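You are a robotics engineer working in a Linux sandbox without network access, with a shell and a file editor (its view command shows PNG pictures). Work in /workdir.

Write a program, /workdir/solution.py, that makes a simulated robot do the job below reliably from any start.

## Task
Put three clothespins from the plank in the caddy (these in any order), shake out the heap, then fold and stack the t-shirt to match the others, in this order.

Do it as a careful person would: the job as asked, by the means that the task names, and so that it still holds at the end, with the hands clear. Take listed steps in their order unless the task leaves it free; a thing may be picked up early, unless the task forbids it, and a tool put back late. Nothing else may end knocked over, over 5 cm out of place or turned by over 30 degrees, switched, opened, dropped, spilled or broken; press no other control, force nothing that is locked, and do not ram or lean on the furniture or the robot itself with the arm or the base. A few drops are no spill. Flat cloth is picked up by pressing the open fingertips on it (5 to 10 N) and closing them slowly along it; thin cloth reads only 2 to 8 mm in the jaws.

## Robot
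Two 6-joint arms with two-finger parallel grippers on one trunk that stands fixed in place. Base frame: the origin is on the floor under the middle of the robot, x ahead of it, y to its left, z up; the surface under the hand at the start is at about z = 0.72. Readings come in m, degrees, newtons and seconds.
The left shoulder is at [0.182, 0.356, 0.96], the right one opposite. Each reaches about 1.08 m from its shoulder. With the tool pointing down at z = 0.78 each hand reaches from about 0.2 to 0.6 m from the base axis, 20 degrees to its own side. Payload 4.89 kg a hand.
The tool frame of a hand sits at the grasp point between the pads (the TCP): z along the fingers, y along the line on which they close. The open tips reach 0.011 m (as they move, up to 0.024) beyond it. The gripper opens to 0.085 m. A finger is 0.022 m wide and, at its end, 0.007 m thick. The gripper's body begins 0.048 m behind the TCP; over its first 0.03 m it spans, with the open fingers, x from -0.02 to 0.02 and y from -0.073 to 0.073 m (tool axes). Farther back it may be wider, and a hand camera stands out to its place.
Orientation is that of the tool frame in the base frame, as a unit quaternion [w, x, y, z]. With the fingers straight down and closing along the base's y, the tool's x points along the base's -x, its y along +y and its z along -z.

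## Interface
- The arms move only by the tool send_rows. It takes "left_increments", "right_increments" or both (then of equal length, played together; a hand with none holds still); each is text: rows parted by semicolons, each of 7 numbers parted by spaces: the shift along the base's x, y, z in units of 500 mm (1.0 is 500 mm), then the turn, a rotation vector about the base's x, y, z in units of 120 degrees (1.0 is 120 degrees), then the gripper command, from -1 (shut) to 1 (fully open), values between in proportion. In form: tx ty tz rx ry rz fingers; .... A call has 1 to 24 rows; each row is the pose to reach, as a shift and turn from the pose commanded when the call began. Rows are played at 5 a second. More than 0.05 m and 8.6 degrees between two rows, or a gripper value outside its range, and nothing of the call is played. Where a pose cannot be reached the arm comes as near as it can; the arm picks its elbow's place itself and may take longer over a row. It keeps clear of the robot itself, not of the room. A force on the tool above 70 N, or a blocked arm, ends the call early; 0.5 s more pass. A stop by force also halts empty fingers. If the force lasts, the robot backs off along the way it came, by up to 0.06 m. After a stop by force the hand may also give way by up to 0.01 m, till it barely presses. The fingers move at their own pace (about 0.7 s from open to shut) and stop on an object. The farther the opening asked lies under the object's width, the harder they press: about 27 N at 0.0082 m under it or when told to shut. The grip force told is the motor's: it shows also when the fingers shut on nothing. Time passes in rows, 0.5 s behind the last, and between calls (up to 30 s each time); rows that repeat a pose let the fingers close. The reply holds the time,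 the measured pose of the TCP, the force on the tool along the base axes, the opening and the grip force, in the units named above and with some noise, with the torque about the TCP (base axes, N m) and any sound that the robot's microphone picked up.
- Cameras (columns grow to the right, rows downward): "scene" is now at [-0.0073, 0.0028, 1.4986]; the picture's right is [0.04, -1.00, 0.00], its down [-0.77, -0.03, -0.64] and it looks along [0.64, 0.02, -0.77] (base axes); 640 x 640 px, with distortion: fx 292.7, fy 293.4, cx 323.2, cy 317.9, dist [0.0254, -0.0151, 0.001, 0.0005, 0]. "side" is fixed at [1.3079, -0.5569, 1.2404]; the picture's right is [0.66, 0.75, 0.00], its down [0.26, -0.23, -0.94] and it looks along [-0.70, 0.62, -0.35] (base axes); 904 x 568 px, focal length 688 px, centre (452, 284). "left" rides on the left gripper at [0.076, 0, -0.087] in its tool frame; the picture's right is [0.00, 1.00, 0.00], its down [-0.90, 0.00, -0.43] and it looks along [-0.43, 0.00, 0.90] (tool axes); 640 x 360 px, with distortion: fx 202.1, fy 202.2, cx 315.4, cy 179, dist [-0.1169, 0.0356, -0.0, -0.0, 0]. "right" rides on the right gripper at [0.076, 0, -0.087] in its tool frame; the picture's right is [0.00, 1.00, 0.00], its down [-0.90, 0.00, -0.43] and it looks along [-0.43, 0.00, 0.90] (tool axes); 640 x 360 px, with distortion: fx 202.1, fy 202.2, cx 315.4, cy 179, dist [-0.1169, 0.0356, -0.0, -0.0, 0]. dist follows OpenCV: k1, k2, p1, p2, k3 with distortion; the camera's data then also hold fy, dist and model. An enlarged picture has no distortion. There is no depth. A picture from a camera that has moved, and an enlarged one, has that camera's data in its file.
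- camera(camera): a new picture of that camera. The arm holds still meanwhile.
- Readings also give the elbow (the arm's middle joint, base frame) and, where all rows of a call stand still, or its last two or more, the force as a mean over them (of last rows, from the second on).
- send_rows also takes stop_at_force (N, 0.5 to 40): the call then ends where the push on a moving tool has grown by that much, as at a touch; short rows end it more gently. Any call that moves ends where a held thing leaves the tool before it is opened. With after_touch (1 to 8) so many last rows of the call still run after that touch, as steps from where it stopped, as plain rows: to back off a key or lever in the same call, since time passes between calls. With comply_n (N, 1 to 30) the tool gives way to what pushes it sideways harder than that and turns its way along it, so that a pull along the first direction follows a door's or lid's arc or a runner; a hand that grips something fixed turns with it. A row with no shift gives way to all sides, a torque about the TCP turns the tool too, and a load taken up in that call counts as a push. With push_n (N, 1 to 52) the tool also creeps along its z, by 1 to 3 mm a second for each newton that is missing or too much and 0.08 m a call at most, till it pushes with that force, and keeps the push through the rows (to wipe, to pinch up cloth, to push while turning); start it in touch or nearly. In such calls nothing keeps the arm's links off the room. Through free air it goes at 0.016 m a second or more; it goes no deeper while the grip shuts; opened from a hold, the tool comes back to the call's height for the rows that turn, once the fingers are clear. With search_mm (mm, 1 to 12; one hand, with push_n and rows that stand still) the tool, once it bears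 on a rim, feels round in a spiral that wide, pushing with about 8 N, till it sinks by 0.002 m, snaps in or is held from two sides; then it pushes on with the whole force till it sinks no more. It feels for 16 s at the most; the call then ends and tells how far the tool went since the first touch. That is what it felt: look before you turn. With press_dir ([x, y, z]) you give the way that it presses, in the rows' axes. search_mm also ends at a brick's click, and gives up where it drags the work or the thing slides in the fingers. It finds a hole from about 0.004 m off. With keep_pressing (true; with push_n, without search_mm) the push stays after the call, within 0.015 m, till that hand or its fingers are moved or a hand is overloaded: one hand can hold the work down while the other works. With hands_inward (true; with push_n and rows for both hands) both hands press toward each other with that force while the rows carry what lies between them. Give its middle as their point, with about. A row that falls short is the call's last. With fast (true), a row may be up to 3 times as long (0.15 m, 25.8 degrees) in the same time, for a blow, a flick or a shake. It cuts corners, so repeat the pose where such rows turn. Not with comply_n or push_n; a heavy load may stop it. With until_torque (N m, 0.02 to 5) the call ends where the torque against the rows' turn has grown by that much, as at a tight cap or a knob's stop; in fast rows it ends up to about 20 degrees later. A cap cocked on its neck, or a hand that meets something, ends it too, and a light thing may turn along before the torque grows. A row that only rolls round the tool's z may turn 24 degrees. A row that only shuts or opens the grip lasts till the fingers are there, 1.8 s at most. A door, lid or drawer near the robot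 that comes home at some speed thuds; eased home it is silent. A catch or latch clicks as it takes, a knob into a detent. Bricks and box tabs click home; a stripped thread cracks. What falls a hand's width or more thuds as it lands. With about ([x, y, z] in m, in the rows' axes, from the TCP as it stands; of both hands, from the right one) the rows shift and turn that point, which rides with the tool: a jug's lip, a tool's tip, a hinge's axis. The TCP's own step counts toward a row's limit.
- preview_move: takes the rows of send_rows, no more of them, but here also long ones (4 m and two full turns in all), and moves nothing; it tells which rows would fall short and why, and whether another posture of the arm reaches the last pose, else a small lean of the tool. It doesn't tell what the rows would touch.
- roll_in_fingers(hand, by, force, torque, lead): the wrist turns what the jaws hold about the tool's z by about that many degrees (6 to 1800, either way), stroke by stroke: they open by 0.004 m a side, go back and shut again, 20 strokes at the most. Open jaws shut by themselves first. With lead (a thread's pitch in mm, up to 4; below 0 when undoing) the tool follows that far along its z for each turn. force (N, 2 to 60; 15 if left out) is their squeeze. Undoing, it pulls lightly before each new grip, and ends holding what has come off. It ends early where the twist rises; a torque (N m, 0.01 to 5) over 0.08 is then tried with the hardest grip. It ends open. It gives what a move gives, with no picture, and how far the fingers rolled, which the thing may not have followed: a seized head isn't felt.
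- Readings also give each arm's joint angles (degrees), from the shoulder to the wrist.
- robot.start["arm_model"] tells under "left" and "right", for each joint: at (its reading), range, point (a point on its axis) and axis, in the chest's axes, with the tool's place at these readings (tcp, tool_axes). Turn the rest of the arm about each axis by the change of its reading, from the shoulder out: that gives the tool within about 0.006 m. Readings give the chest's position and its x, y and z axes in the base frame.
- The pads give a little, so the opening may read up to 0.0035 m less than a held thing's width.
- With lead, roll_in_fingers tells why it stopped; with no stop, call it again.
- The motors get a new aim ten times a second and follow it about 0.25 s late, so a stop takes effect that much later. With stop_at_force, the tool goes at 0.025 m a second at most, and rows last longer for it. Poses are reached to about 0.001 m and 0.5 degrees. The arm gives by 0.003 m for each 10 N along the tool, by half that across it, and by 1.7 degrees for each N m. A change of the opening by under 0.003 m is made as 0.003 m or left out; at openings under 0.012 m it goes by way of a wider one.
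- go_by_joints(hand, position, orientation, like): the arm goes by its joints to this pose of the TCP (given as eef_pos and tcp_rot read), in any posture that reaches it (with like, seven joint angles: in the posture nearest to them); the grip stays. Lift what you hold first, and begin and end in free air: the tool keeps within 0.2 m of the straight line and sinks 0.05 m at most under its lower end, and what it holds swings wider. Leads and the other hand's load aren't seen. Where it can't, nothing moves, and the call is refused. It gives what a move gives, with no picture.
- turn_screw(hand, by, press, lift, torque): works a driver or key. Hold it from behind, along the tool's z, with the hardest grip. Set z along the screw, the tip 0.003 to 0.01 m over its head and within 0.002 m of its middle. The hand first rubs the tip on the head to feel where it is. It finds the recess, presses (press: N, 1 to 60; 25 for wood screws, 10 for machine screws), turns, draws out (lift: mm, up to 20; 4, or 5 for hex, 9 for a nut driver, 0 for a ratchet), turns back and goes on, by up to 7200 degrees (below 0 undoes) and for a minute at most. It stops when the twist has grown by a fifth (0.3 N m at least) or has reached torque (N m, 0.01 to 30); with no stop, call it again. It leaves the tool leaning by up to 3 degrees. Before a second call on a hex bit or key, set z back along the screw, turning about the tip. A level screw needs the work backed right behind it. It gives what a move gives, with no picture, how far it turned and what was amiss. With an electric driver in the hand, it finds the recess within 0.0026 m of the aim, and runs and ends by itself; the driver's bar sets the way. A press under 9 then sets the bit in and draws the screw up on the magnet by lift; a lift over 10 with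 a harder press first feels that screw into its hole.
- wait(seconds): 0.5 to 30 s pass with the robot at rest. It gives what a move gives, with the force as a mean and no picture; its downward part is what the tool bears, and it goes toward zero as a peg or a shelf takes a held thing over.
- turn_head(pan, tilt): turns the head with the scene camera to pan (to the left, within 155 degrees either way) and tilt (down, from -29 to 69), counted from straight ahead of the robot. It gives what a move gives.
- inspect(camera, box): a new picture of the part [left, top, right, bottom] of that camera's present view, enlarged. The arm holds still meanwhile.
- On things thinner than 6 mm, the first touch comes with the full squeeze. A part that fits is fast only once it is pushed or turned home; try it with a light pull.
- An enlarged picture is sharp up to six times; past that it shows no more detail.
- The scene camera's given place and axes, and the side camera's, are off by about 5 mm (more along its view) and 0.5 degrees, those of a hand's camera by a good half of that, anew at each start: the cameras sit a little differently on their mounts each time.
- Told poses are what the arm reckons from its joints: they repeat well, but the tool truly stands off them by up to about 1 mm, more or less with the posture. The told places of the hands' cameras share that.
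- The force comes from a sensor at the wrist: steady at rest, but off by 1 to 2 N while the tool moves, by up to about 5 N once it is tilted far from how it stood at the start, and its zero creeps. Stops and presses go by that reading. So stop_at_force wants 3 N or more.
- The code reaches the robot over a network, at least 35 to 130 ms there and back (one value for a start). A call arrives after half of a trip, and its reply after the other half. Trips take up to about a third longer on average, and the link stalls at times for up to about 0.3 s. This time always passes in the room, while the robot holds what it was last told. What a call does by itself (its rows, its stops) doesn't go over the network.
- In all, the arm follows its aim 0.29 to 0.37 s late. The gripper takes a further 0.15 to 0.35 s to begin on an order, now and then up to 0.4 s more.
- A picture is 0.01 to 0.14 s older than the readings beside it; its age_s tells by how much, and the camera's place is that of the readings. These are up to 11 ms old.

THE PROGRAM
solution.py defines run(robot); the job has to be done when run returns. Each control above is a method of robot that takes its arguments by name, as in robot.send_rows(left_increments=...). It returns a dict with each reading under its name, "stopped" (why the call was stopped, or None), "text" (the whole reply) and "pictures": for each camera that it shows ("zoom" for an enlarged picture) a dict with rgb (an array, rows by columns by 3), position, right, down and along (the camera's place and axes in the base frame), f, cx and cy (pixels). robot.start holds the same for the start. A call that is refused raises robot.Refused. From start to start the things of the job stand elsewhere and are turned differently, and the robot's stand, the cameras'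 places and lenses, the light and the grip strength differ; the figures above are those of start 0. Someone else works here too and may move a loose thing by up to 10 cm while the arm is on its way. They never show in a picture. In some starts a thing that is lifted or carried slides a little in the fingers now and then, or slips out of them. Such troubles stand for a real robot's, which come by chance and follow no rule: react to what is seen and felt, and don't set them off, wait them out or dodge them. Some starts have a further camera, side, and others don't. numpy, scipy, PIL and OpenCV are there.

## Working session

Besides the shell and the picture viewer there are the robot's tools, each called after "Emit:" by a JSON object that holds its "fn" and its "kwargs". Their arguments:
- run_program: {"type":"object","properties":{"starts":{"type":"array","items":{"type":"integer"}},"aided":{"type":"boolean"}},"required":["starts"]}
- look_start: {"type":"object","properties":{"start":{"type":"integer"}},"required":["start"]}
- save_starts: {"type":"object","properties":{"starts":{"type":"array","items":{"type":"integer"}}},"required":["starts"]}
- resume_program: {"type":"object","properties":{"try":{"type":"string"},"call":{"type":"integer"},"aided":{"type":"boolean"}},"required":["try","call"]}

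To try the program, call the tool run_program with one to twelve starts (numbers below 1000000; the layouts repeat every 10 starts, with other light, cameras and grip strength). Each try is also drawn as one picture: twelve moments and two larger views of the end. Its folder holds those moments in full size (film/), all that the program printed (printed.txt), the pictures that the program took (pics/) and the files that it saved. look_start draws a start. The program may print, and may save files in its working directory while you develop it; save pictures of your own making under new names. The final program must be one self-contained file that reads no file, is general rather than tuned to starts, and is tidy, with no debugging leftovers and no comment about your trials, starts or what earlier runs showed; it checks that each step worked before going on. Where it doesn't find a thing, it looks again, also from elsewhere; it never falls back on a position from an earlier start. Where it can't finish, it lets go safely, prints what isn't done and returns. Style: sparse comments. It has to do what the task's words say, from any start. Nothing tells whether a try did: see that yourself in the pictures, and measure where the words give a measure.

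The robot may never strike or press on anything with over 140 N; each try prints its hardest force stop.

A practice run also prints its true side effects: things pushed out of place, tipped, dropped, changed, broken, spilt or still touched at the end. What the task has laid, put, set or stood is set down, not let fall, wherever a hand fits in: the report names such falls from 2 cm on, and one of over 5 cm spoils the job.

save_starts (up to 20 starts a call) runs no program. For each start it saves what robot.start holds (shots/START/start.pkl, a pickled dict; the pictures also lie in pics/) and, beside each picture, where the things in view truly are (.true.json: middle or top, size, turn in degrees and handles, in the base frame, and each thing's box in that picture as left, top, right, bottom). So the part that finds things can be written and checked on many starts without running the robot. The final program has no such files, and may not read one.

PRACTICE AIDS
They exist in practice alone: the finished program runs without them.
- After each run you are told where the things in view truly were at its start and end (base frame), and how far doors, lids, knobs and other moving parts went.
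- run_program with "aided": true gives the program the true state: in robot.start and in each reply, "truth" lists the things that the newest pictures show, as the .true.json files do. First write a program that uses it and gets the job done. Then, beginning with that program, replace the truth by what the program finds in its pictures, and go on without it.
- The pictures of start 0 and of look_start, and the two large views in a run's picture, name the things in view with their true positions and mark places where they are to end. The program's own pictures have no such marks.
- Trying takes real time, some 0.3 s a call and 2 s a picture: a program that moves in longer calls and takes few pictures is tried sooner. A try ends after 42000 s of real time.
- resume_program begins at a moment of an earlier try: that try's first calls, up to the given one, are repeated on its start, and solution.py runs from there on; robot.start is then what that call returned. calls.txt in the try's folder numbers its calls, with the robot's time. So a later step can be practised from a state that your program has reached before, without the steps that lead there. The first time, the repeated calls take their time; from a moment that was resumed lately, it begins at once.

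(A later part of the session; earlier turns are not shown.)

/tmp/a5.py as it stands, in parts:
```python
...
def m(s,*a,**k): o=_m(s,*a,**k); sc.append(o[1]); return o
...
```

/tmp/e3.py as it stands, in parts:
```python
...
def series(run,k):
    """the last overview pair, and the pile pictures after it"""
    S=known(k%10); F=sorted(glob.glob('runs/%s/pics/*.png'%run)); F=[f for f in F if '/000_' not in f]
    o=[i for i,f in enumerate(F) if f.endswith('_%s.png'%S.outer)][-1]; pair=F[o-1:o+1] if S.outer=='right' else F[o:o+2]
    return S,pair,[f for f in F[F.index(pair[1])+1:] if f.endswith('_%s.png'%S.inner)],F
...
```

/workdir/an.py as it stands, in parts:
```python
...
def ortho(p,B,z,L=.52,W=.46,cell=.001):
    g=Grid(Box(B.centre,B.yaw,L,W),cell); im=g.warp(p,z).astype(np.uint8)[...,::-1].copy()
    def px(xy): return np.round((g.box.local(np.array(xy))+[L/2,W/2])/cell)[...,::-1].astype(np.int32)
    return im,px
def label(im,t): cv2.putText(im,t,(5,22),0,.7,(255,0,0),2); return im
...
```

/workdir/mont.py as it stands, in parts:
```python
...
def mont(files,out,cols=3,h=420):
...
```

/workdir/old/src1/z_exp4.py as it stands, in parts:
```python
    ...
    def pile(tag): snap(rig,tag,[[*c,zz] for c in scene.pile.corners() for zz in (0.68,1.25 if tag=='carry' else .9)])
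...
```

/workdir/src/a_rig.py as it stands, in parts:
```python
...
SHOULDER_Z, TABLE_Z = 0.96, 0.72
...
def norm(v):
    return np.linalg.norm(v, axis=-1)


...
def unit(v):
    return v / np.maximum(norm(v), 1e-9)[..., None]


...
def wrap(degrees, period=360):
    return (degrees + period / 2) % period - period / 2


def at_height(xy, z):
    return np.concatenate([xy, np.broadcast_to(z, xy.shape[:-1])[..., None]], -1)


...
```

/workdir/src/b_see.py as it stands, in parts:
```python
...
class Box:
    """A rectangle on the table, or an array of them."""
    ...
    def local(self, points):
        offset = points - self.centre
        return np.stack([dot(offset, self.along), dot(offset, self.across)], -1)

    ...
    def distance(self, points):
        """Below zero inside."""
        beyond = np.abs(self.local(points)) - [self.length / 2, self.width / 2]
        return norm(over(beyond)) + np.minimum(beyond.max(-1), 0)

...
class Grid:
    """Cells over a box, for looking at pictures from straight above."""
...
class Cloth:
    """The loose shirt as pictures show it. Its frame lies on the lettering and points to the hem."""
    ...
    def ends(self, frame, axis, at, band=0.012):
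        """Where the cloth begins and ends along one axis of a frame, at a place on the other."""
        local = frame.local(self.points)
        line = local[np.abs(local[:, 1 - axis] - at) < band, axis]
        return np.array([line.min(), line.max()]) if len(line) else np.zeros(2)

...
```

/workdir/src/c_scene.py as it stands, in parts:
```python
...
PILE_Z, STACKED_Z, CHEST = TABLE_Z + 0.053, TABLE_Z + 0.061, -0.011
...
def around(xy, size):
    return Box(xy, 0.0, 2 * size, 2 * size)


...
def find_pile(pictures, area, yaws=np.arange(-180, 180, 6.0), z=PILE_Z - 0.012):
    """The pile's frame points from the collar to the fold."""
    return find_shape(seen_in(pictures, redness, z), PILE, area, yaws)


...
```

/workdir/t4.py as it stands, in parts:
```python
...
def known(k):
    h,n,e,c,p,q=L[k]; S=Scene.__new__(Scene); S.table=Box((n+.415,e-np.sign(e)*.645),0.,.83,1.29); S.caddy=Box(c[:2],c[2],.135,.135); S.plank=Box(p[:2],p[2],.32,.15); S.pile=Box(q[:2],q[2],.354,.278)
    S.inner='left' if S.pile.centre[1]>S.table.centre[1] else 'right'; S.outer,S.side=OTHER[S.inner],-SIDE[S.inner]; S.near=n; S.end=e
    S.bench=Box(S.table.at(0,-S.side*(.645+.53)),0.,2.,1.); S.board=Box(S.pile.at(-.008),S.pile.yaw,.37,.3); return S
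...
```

View /workdir/v/m.jpg

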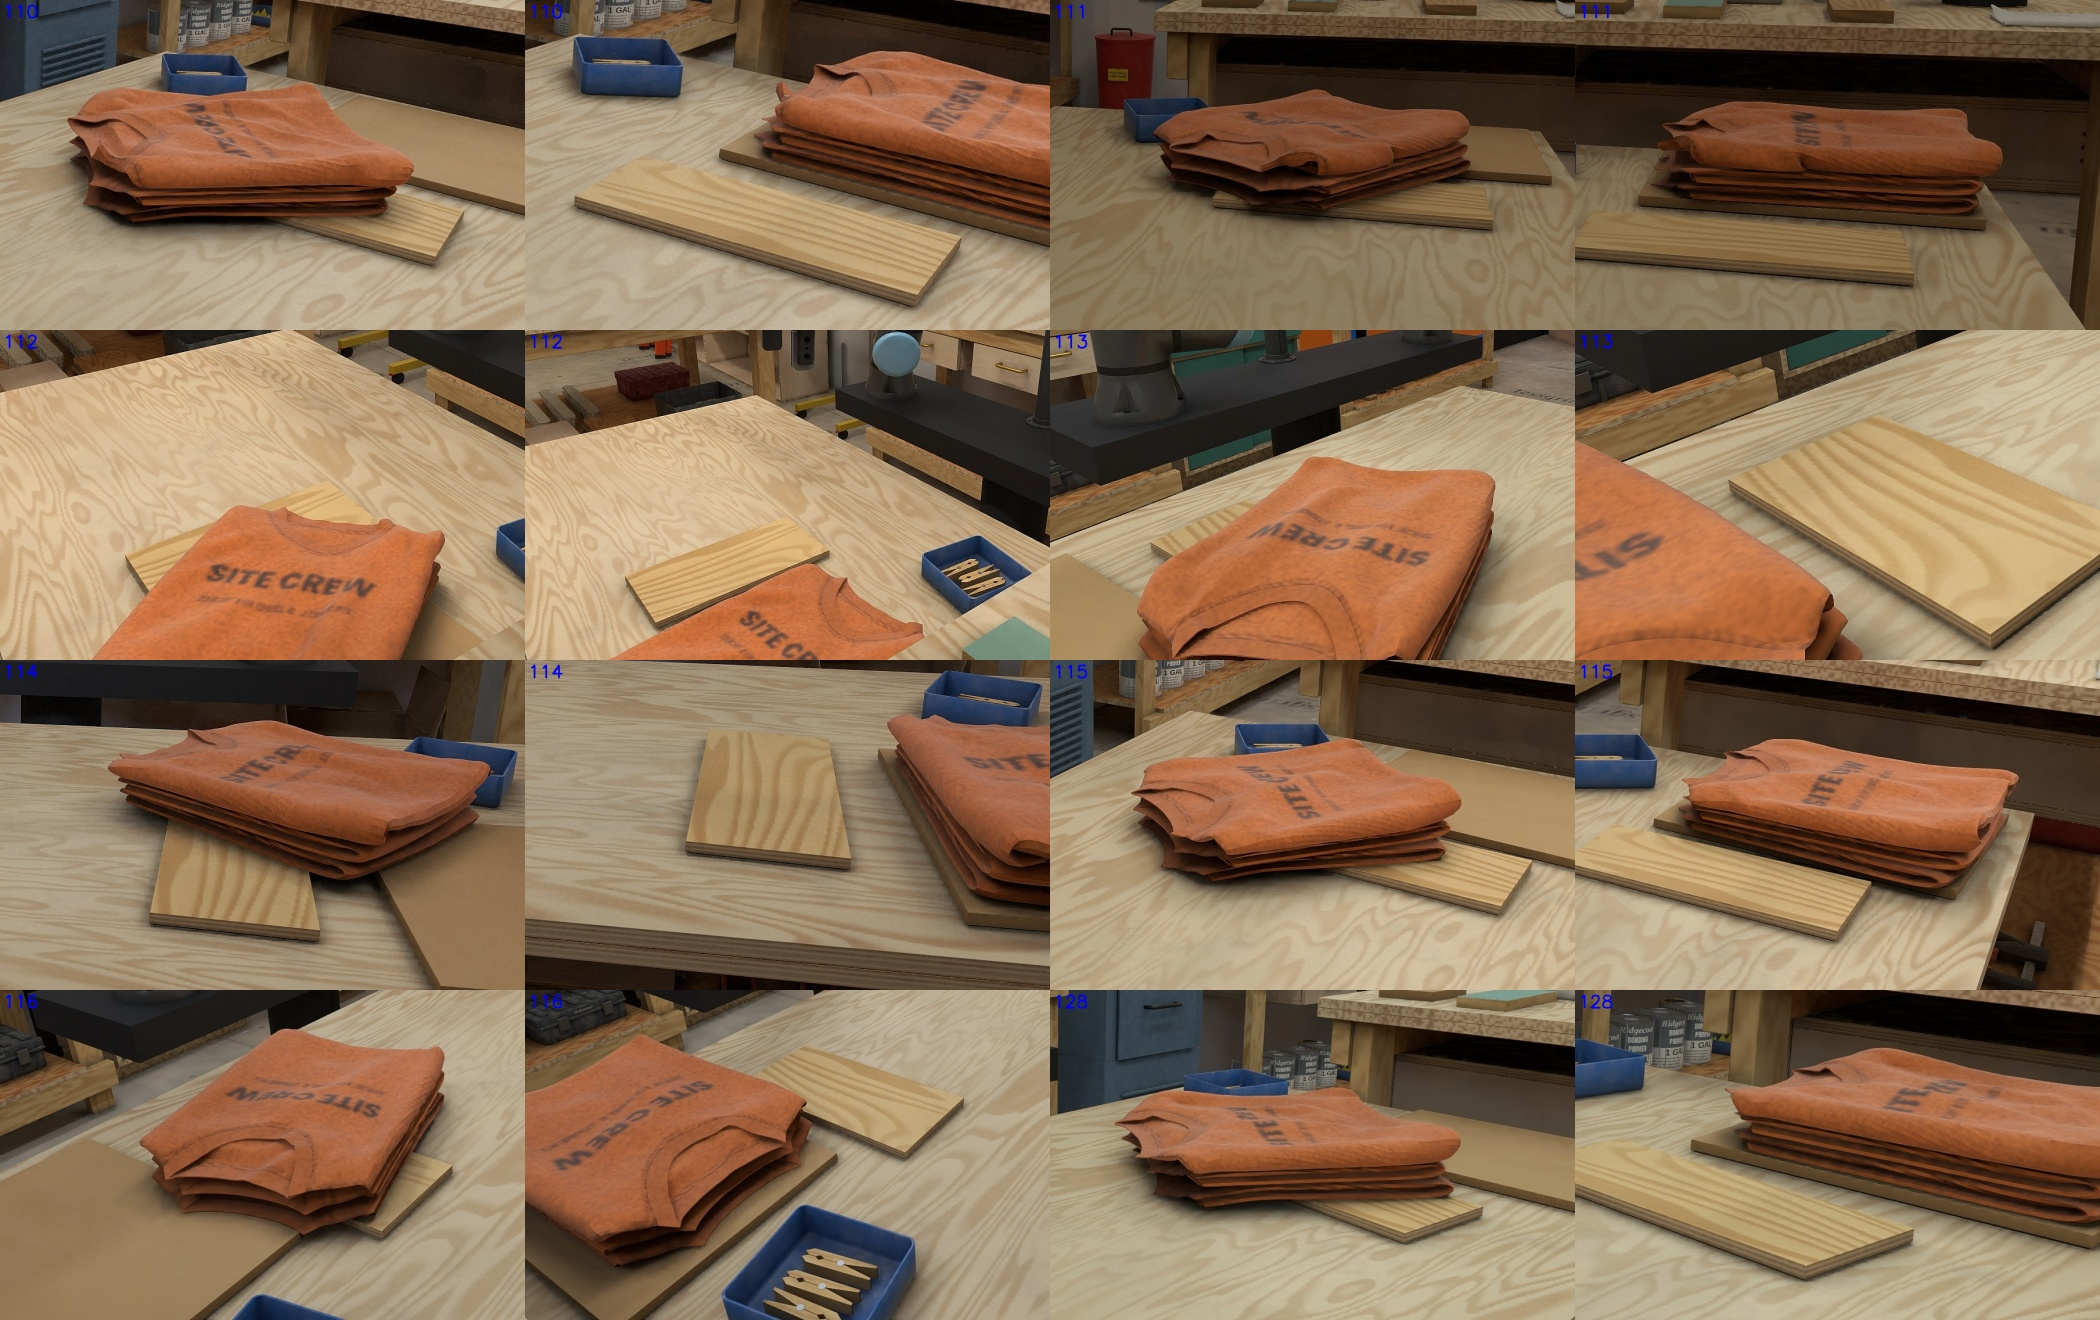

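View /workdir/runs/028_start148/film.png

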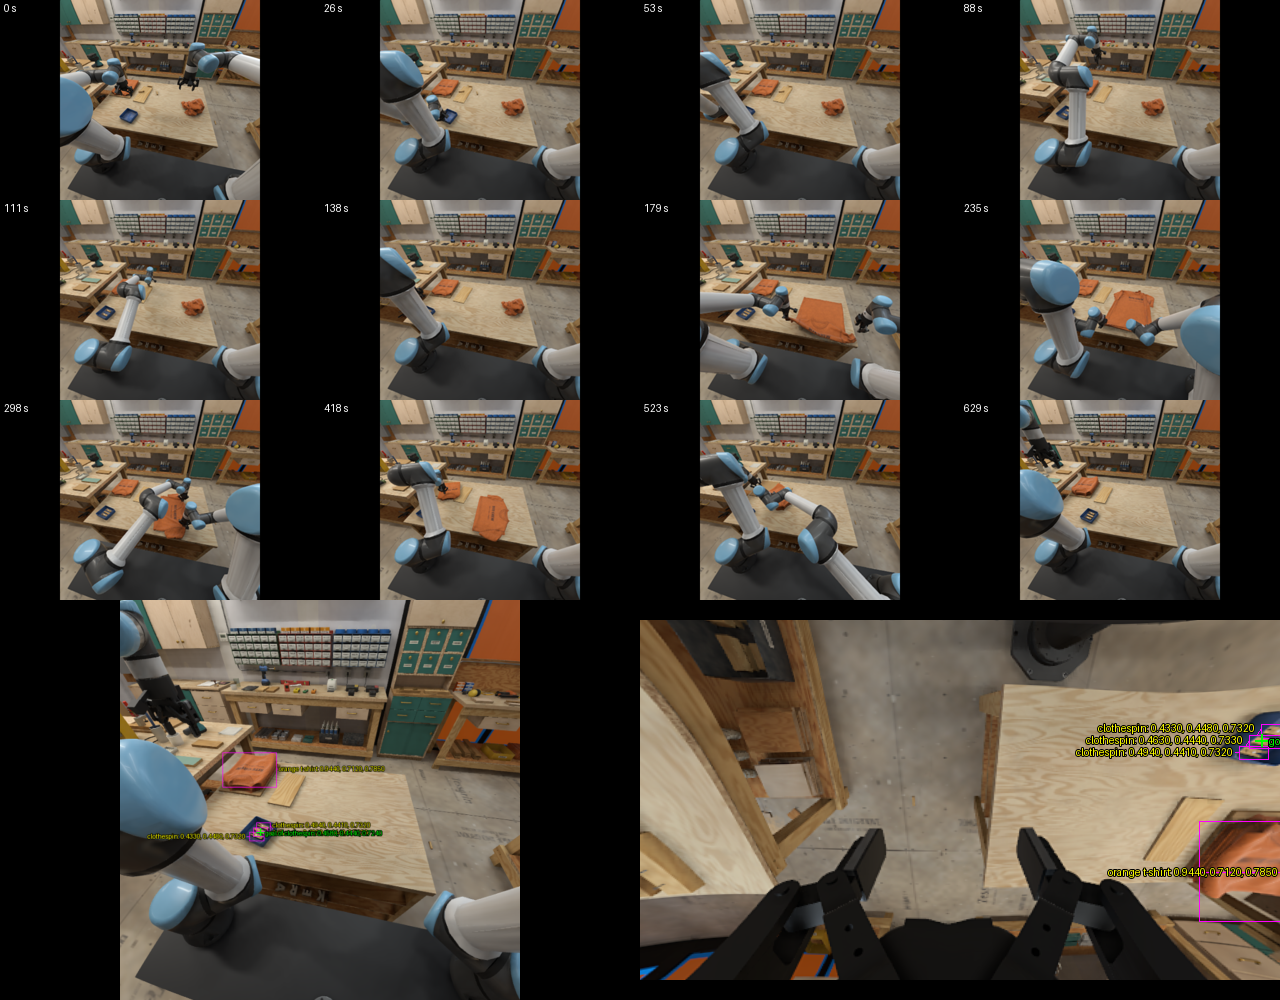

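```bash
cd /workdir && cat > /tmp/e6.py <<'E'
exec(open('/tmp/e3.py').read().split("if __name__")[0])
Z=.792
def meet(C,Q):
    D=unit(Q-C); M=np.eye(C.shape[1])-D[:,:,None]*D[:,None,:]; X=np.linalg.solve(M.sum(0),np.einsum('nij,nj->i',M,C)); return X,norm(np.einsum('nij,nj->ni',M,X-C)).max()
for k in sys.argv[2:]:
    run='%s_start%s'%(sys.argv[1],k); S,pair,after,F=series(run,int(k)); obs=[]
    for f in after:
        p=pic(f)
        if p['position'][2]<1.22: continue
        W,s=find_pile([p],around((S.plank.centre+S.pile.centre)/2,.3),S.pile.yaw+np.arange(-102,103,6.),z=STACKED_Z)
        g=Grid(W,.0015,.07); c=Cloth(g,[p],Z,S.bench.distance(g.xy)>.03)
        if not c.chest: continue
        C=Box(c.chest.centre,W.yaw+wrap(c.chest.yaw-W.yaw,180)); q=C.local(c.points); cam=np.append(C.local(np.array(p['position'])[:2]),p['position'][2])
        cs=[q[np.argsort(q@[1,sg*.45])[-12:]].mean(0) for sg in (-1,1)]
        obs.append((cam,cs,c.ends(C,0,0,.02)[1]))
    cams=np.array([o[0] for o in obs]); out=[]
    for j in (0,1):
        X,r=meet(cams,at_height(np.array([o[1][j] for o in obs]),Z)); out.append('corner %s r%.3f'%(X,r))
    X,r=meet(cams[:,[0,2]],np.array([[o[2],Z] for o in obs]))
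    print(k,len(obs),*out,'mid',X,'base %.2f'%np.ptp(cams[:,0]),flush=True)
E
python /tmp/e6.py 028 130 131 132 133 134 135 136 137 138 139 140 148
```

```text
130 7 corner [ 0.191 -0.116  0.79 ] r0.001 corner [0.195 0.134 0.785] r0.003 mid [0.197 0.771] base 0.14
131 8 corner [ 0.193 -0.12   0.797] r0.001 corner [0.188 0.128 0.788] r0.002 mid [0.198 0.768] base 0.07
132 6 corner [ 0.195 -0.118  0.807] r0.001 corner [0.202 0.124 0.791] r0.003 mid [0.199 0.785] base 0.14
133 6 corner [ 0.202 -0.128  0.787] r0.001 corner [0.195 0.125 0.796] r0.002 mid [0.201 0.781] base 0.03
134 6 corner [ 0.196 -0.092  0.804] r0.003 corner [0.184 0.141 0.797] r0.002 mid [0.2   0.777] base 0.12
135 7 corner [ 0.189 -0.131  0.797] r0.002 corner [0.192 0.125 0.795] r0.002 mid [0.197 0.777] base 0.13
136 7 corner [ 0.181 -0.12   0.815] r0.001 corner [0.176 0.114 0.81 ] r0.004 mid [0.175 0.809] base 0.02
137 5 corner [ 0.184 -0.118  0.795] r0.001 corner [0.192 0.12  0.773] r0.004 mid [0.194 0.763] base 0.05
138 6 corner [ 0.172 -0.131  0.802] r0.005 corner [0.185 0.124 0.793] r0.002 mid [0.191 0.773] base 0.14
139 6 corner [ 0.193 -0.117  0.786] r0.002 corner [0.187 0.136 0.79 ] r0.001 mid [0.195 0.765] base 0.06
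140 6 corner [ 0.196 -0.121  0.802] r0.001 corner [0.184 0.122 0.804] r0.004 mid [0.195 0.773] base 0.14
148 6 corner [ 0.187 -0.114  0.821] r0.001 corner [0.172 0.119 0.821] r0.016 mid [0.195 0.774] base 0.14
```

```bash
cd /workdir && grep -hv "send_rows$\|camera$\|inspect$" runs/028*/calls.txt | head; cat > /tmp/o2.py <<'E'
exec(open('/workdir/an.py').read())
ims=[]
for k in sys.argv[2:]:
    run='%s_start%s'%(sys.argv[1],k); S=known(int(k)%10); F=[f for f in sorted(glob.glob('runs/%s/pics/*.png'%run)) if '/000_' not in f]
    calls=[l.split() for l in open('runs/%s/calls.txt'%run)]; pc=[c for c in calls if c[3] in('camera','inspect')]; assert len(pc)==len(F)
    V=Box((S.near+.41,S.end-S.side*.47),180.); seen=False
    for i,(f,c) in enumerate(zip(F,pc)):
        if i<4 or 'zoom' in f: continue
        both=f.endswith('right.png') and F[i-1].endswith('left.png') and int(pc[i-1][0])==int(c[0])-1
        nxt=i+1<len(F) and int(pc[i+1][0])==int(c[0])+1
        if nxt: continue
        p=pic(f); seen|=both
        if not seen or (not both and f.endswith(S.inner+'.png') and p['position'][2]>1.15): continue
        if both:
            a,b=(ortho(pic(x),V,TABLE_Z+.006,.9,1.,.003)[0] for x in F[i-1:i+1]); im=np.where((a[...,2]>b[...,2])[...,None],a,b)
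        else:
            if i>len(F)-6: continue
            im=ortho(p,V,TABLE_Z+.006,.9,1.,.003)[0]
        ims.append(label(im.copy(),'%s %s %s'%(k,c[1].split('.')[0],'OV' if both else f.split('_')[-1][0])))
mont(ims,'v/m.jpg',7,260)
E
python /tmp/o2.py 028 130 148
```

```text
(no output)
```

View /workdir/v/m.jpg

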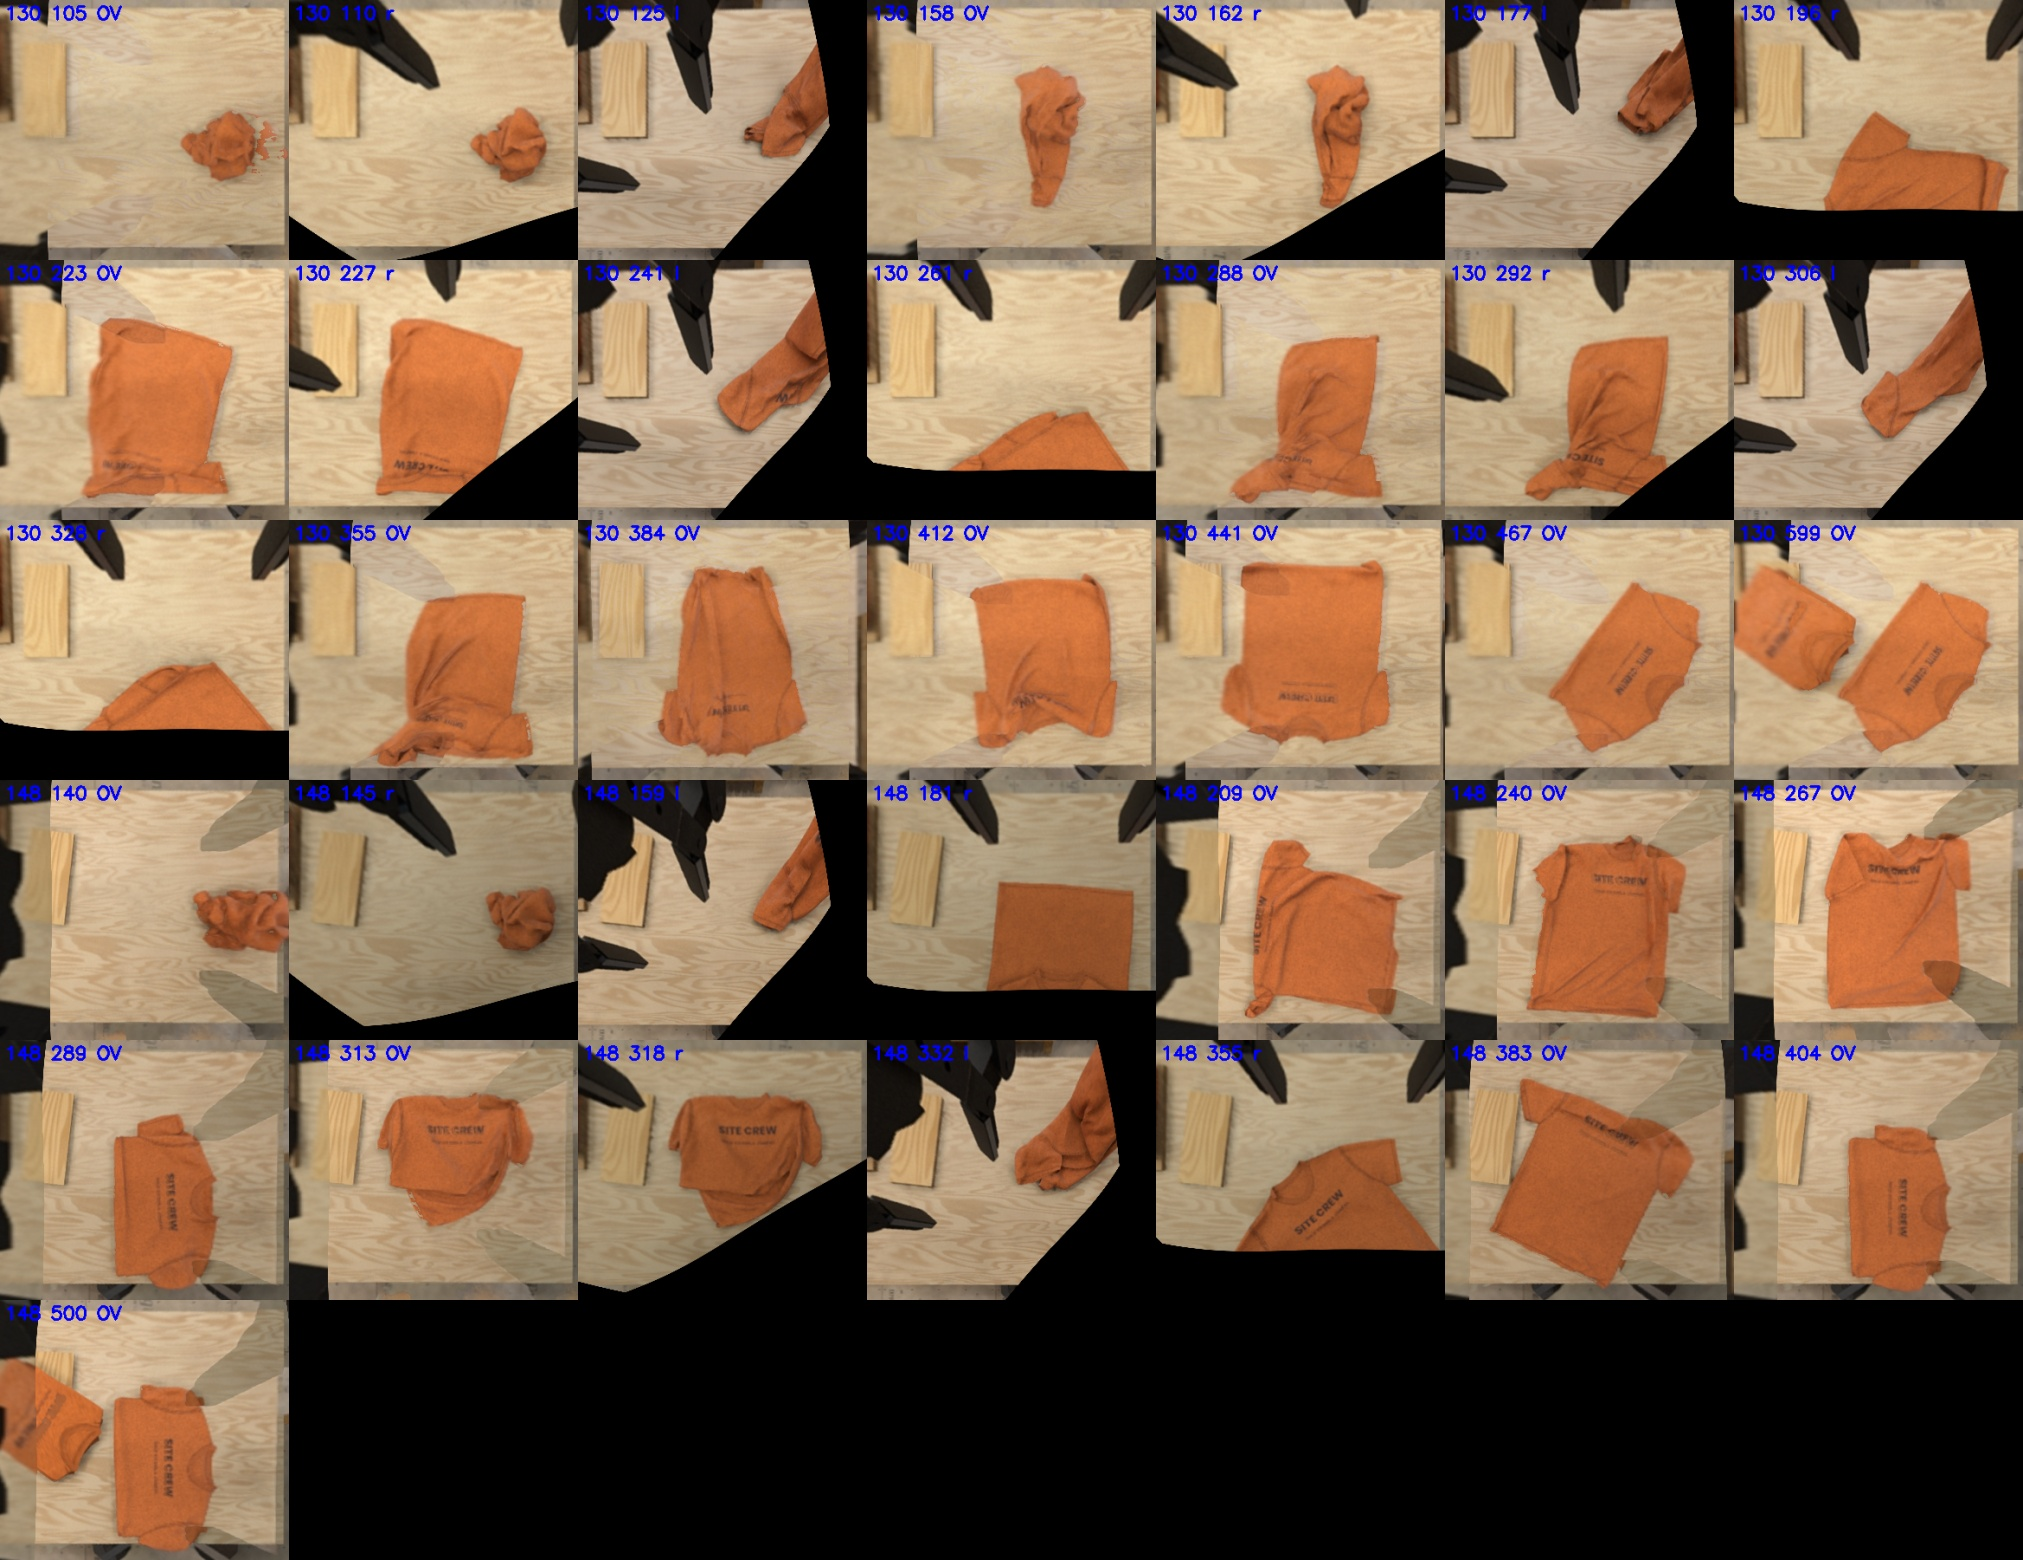

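```bash
cd /workdir && ls -la solution.py old/v28/ && (cmp solution.py old/v28/solution.py && echo same) ; python3 -m py_compile solution.py && echo compiles; wc -l solution.py; grep -nE "open\(|imwrite|pickle|truth|np\.save|np\.load|imread" solution.py | head; grep -n "#" solution.py | head -60
```

```text
-rw-r--r-- 1 agent agent 85737 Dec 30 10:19 solution.py

old/v28/:
total 96
drwxr-xr-x  3 agent agent  4096 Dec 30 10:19 .
drwxr-xr-x 11 agent agent  4096 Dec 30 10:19 ..
-rw-r--r--  1 agent agent 85737 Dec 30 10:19 solution.py
drwxr-xr-x  2 agent agent  4096 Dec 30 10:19 src
same
compiles
1645 solution.py
903:# Pairs of points by which the shirt is held, in its own frame.
911:# The hands' way across the pile as they lay one side under and the chest over it: along, aside, height and roll.
1102:# Strokes in the pile's frame: the point touched, the way into the pile, how far the stroke is off that way, and whether it is on top.
```

```bash
cd /workdir && ls -d */ | head -50; for d in $(ls -d */*028* *028* 2>/dev/null); do echo "== $d"; cat $d/printed.txt 2>/dev/null | tail -5; done
```

```text
__pycache__/
old/
pics/
runs/
shots/
src/
start0/
v/
== runs/028_start130
Not done: folding and stacking the shirt (the shirt lies untidily on the pile)
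== runs/028_start131
The pins are in the caddy and the shirt is on its pile.
== runs/028_start132
The pins are in the caddy and the shirt is on its pile.
== runs/028_start133
The pins are in the caddy and the shirt is on its pile.
== runs/028_start134
The pins are in the caddy and the shirt is on its pile.
== runs/028_start135
The pins are in the caddy and the shirt is on its pile.
== runs/028_start136
The pins are in the caddy and the shirt is on its pile.
== runs/028_start137
The pins are in the caddy and the shirt is on its pile.
== runs/028_start138
The pins are in the caddy and the shirt is on its pile.
== runs/028_start139
The pins are in the caddy and the shirt is on its pile.
== runs/028_start140
The pins are in the caddy and the shirt is on its pile.
== runs/028_start148
The pins are in the caddy and the shirt is on its pile.
```

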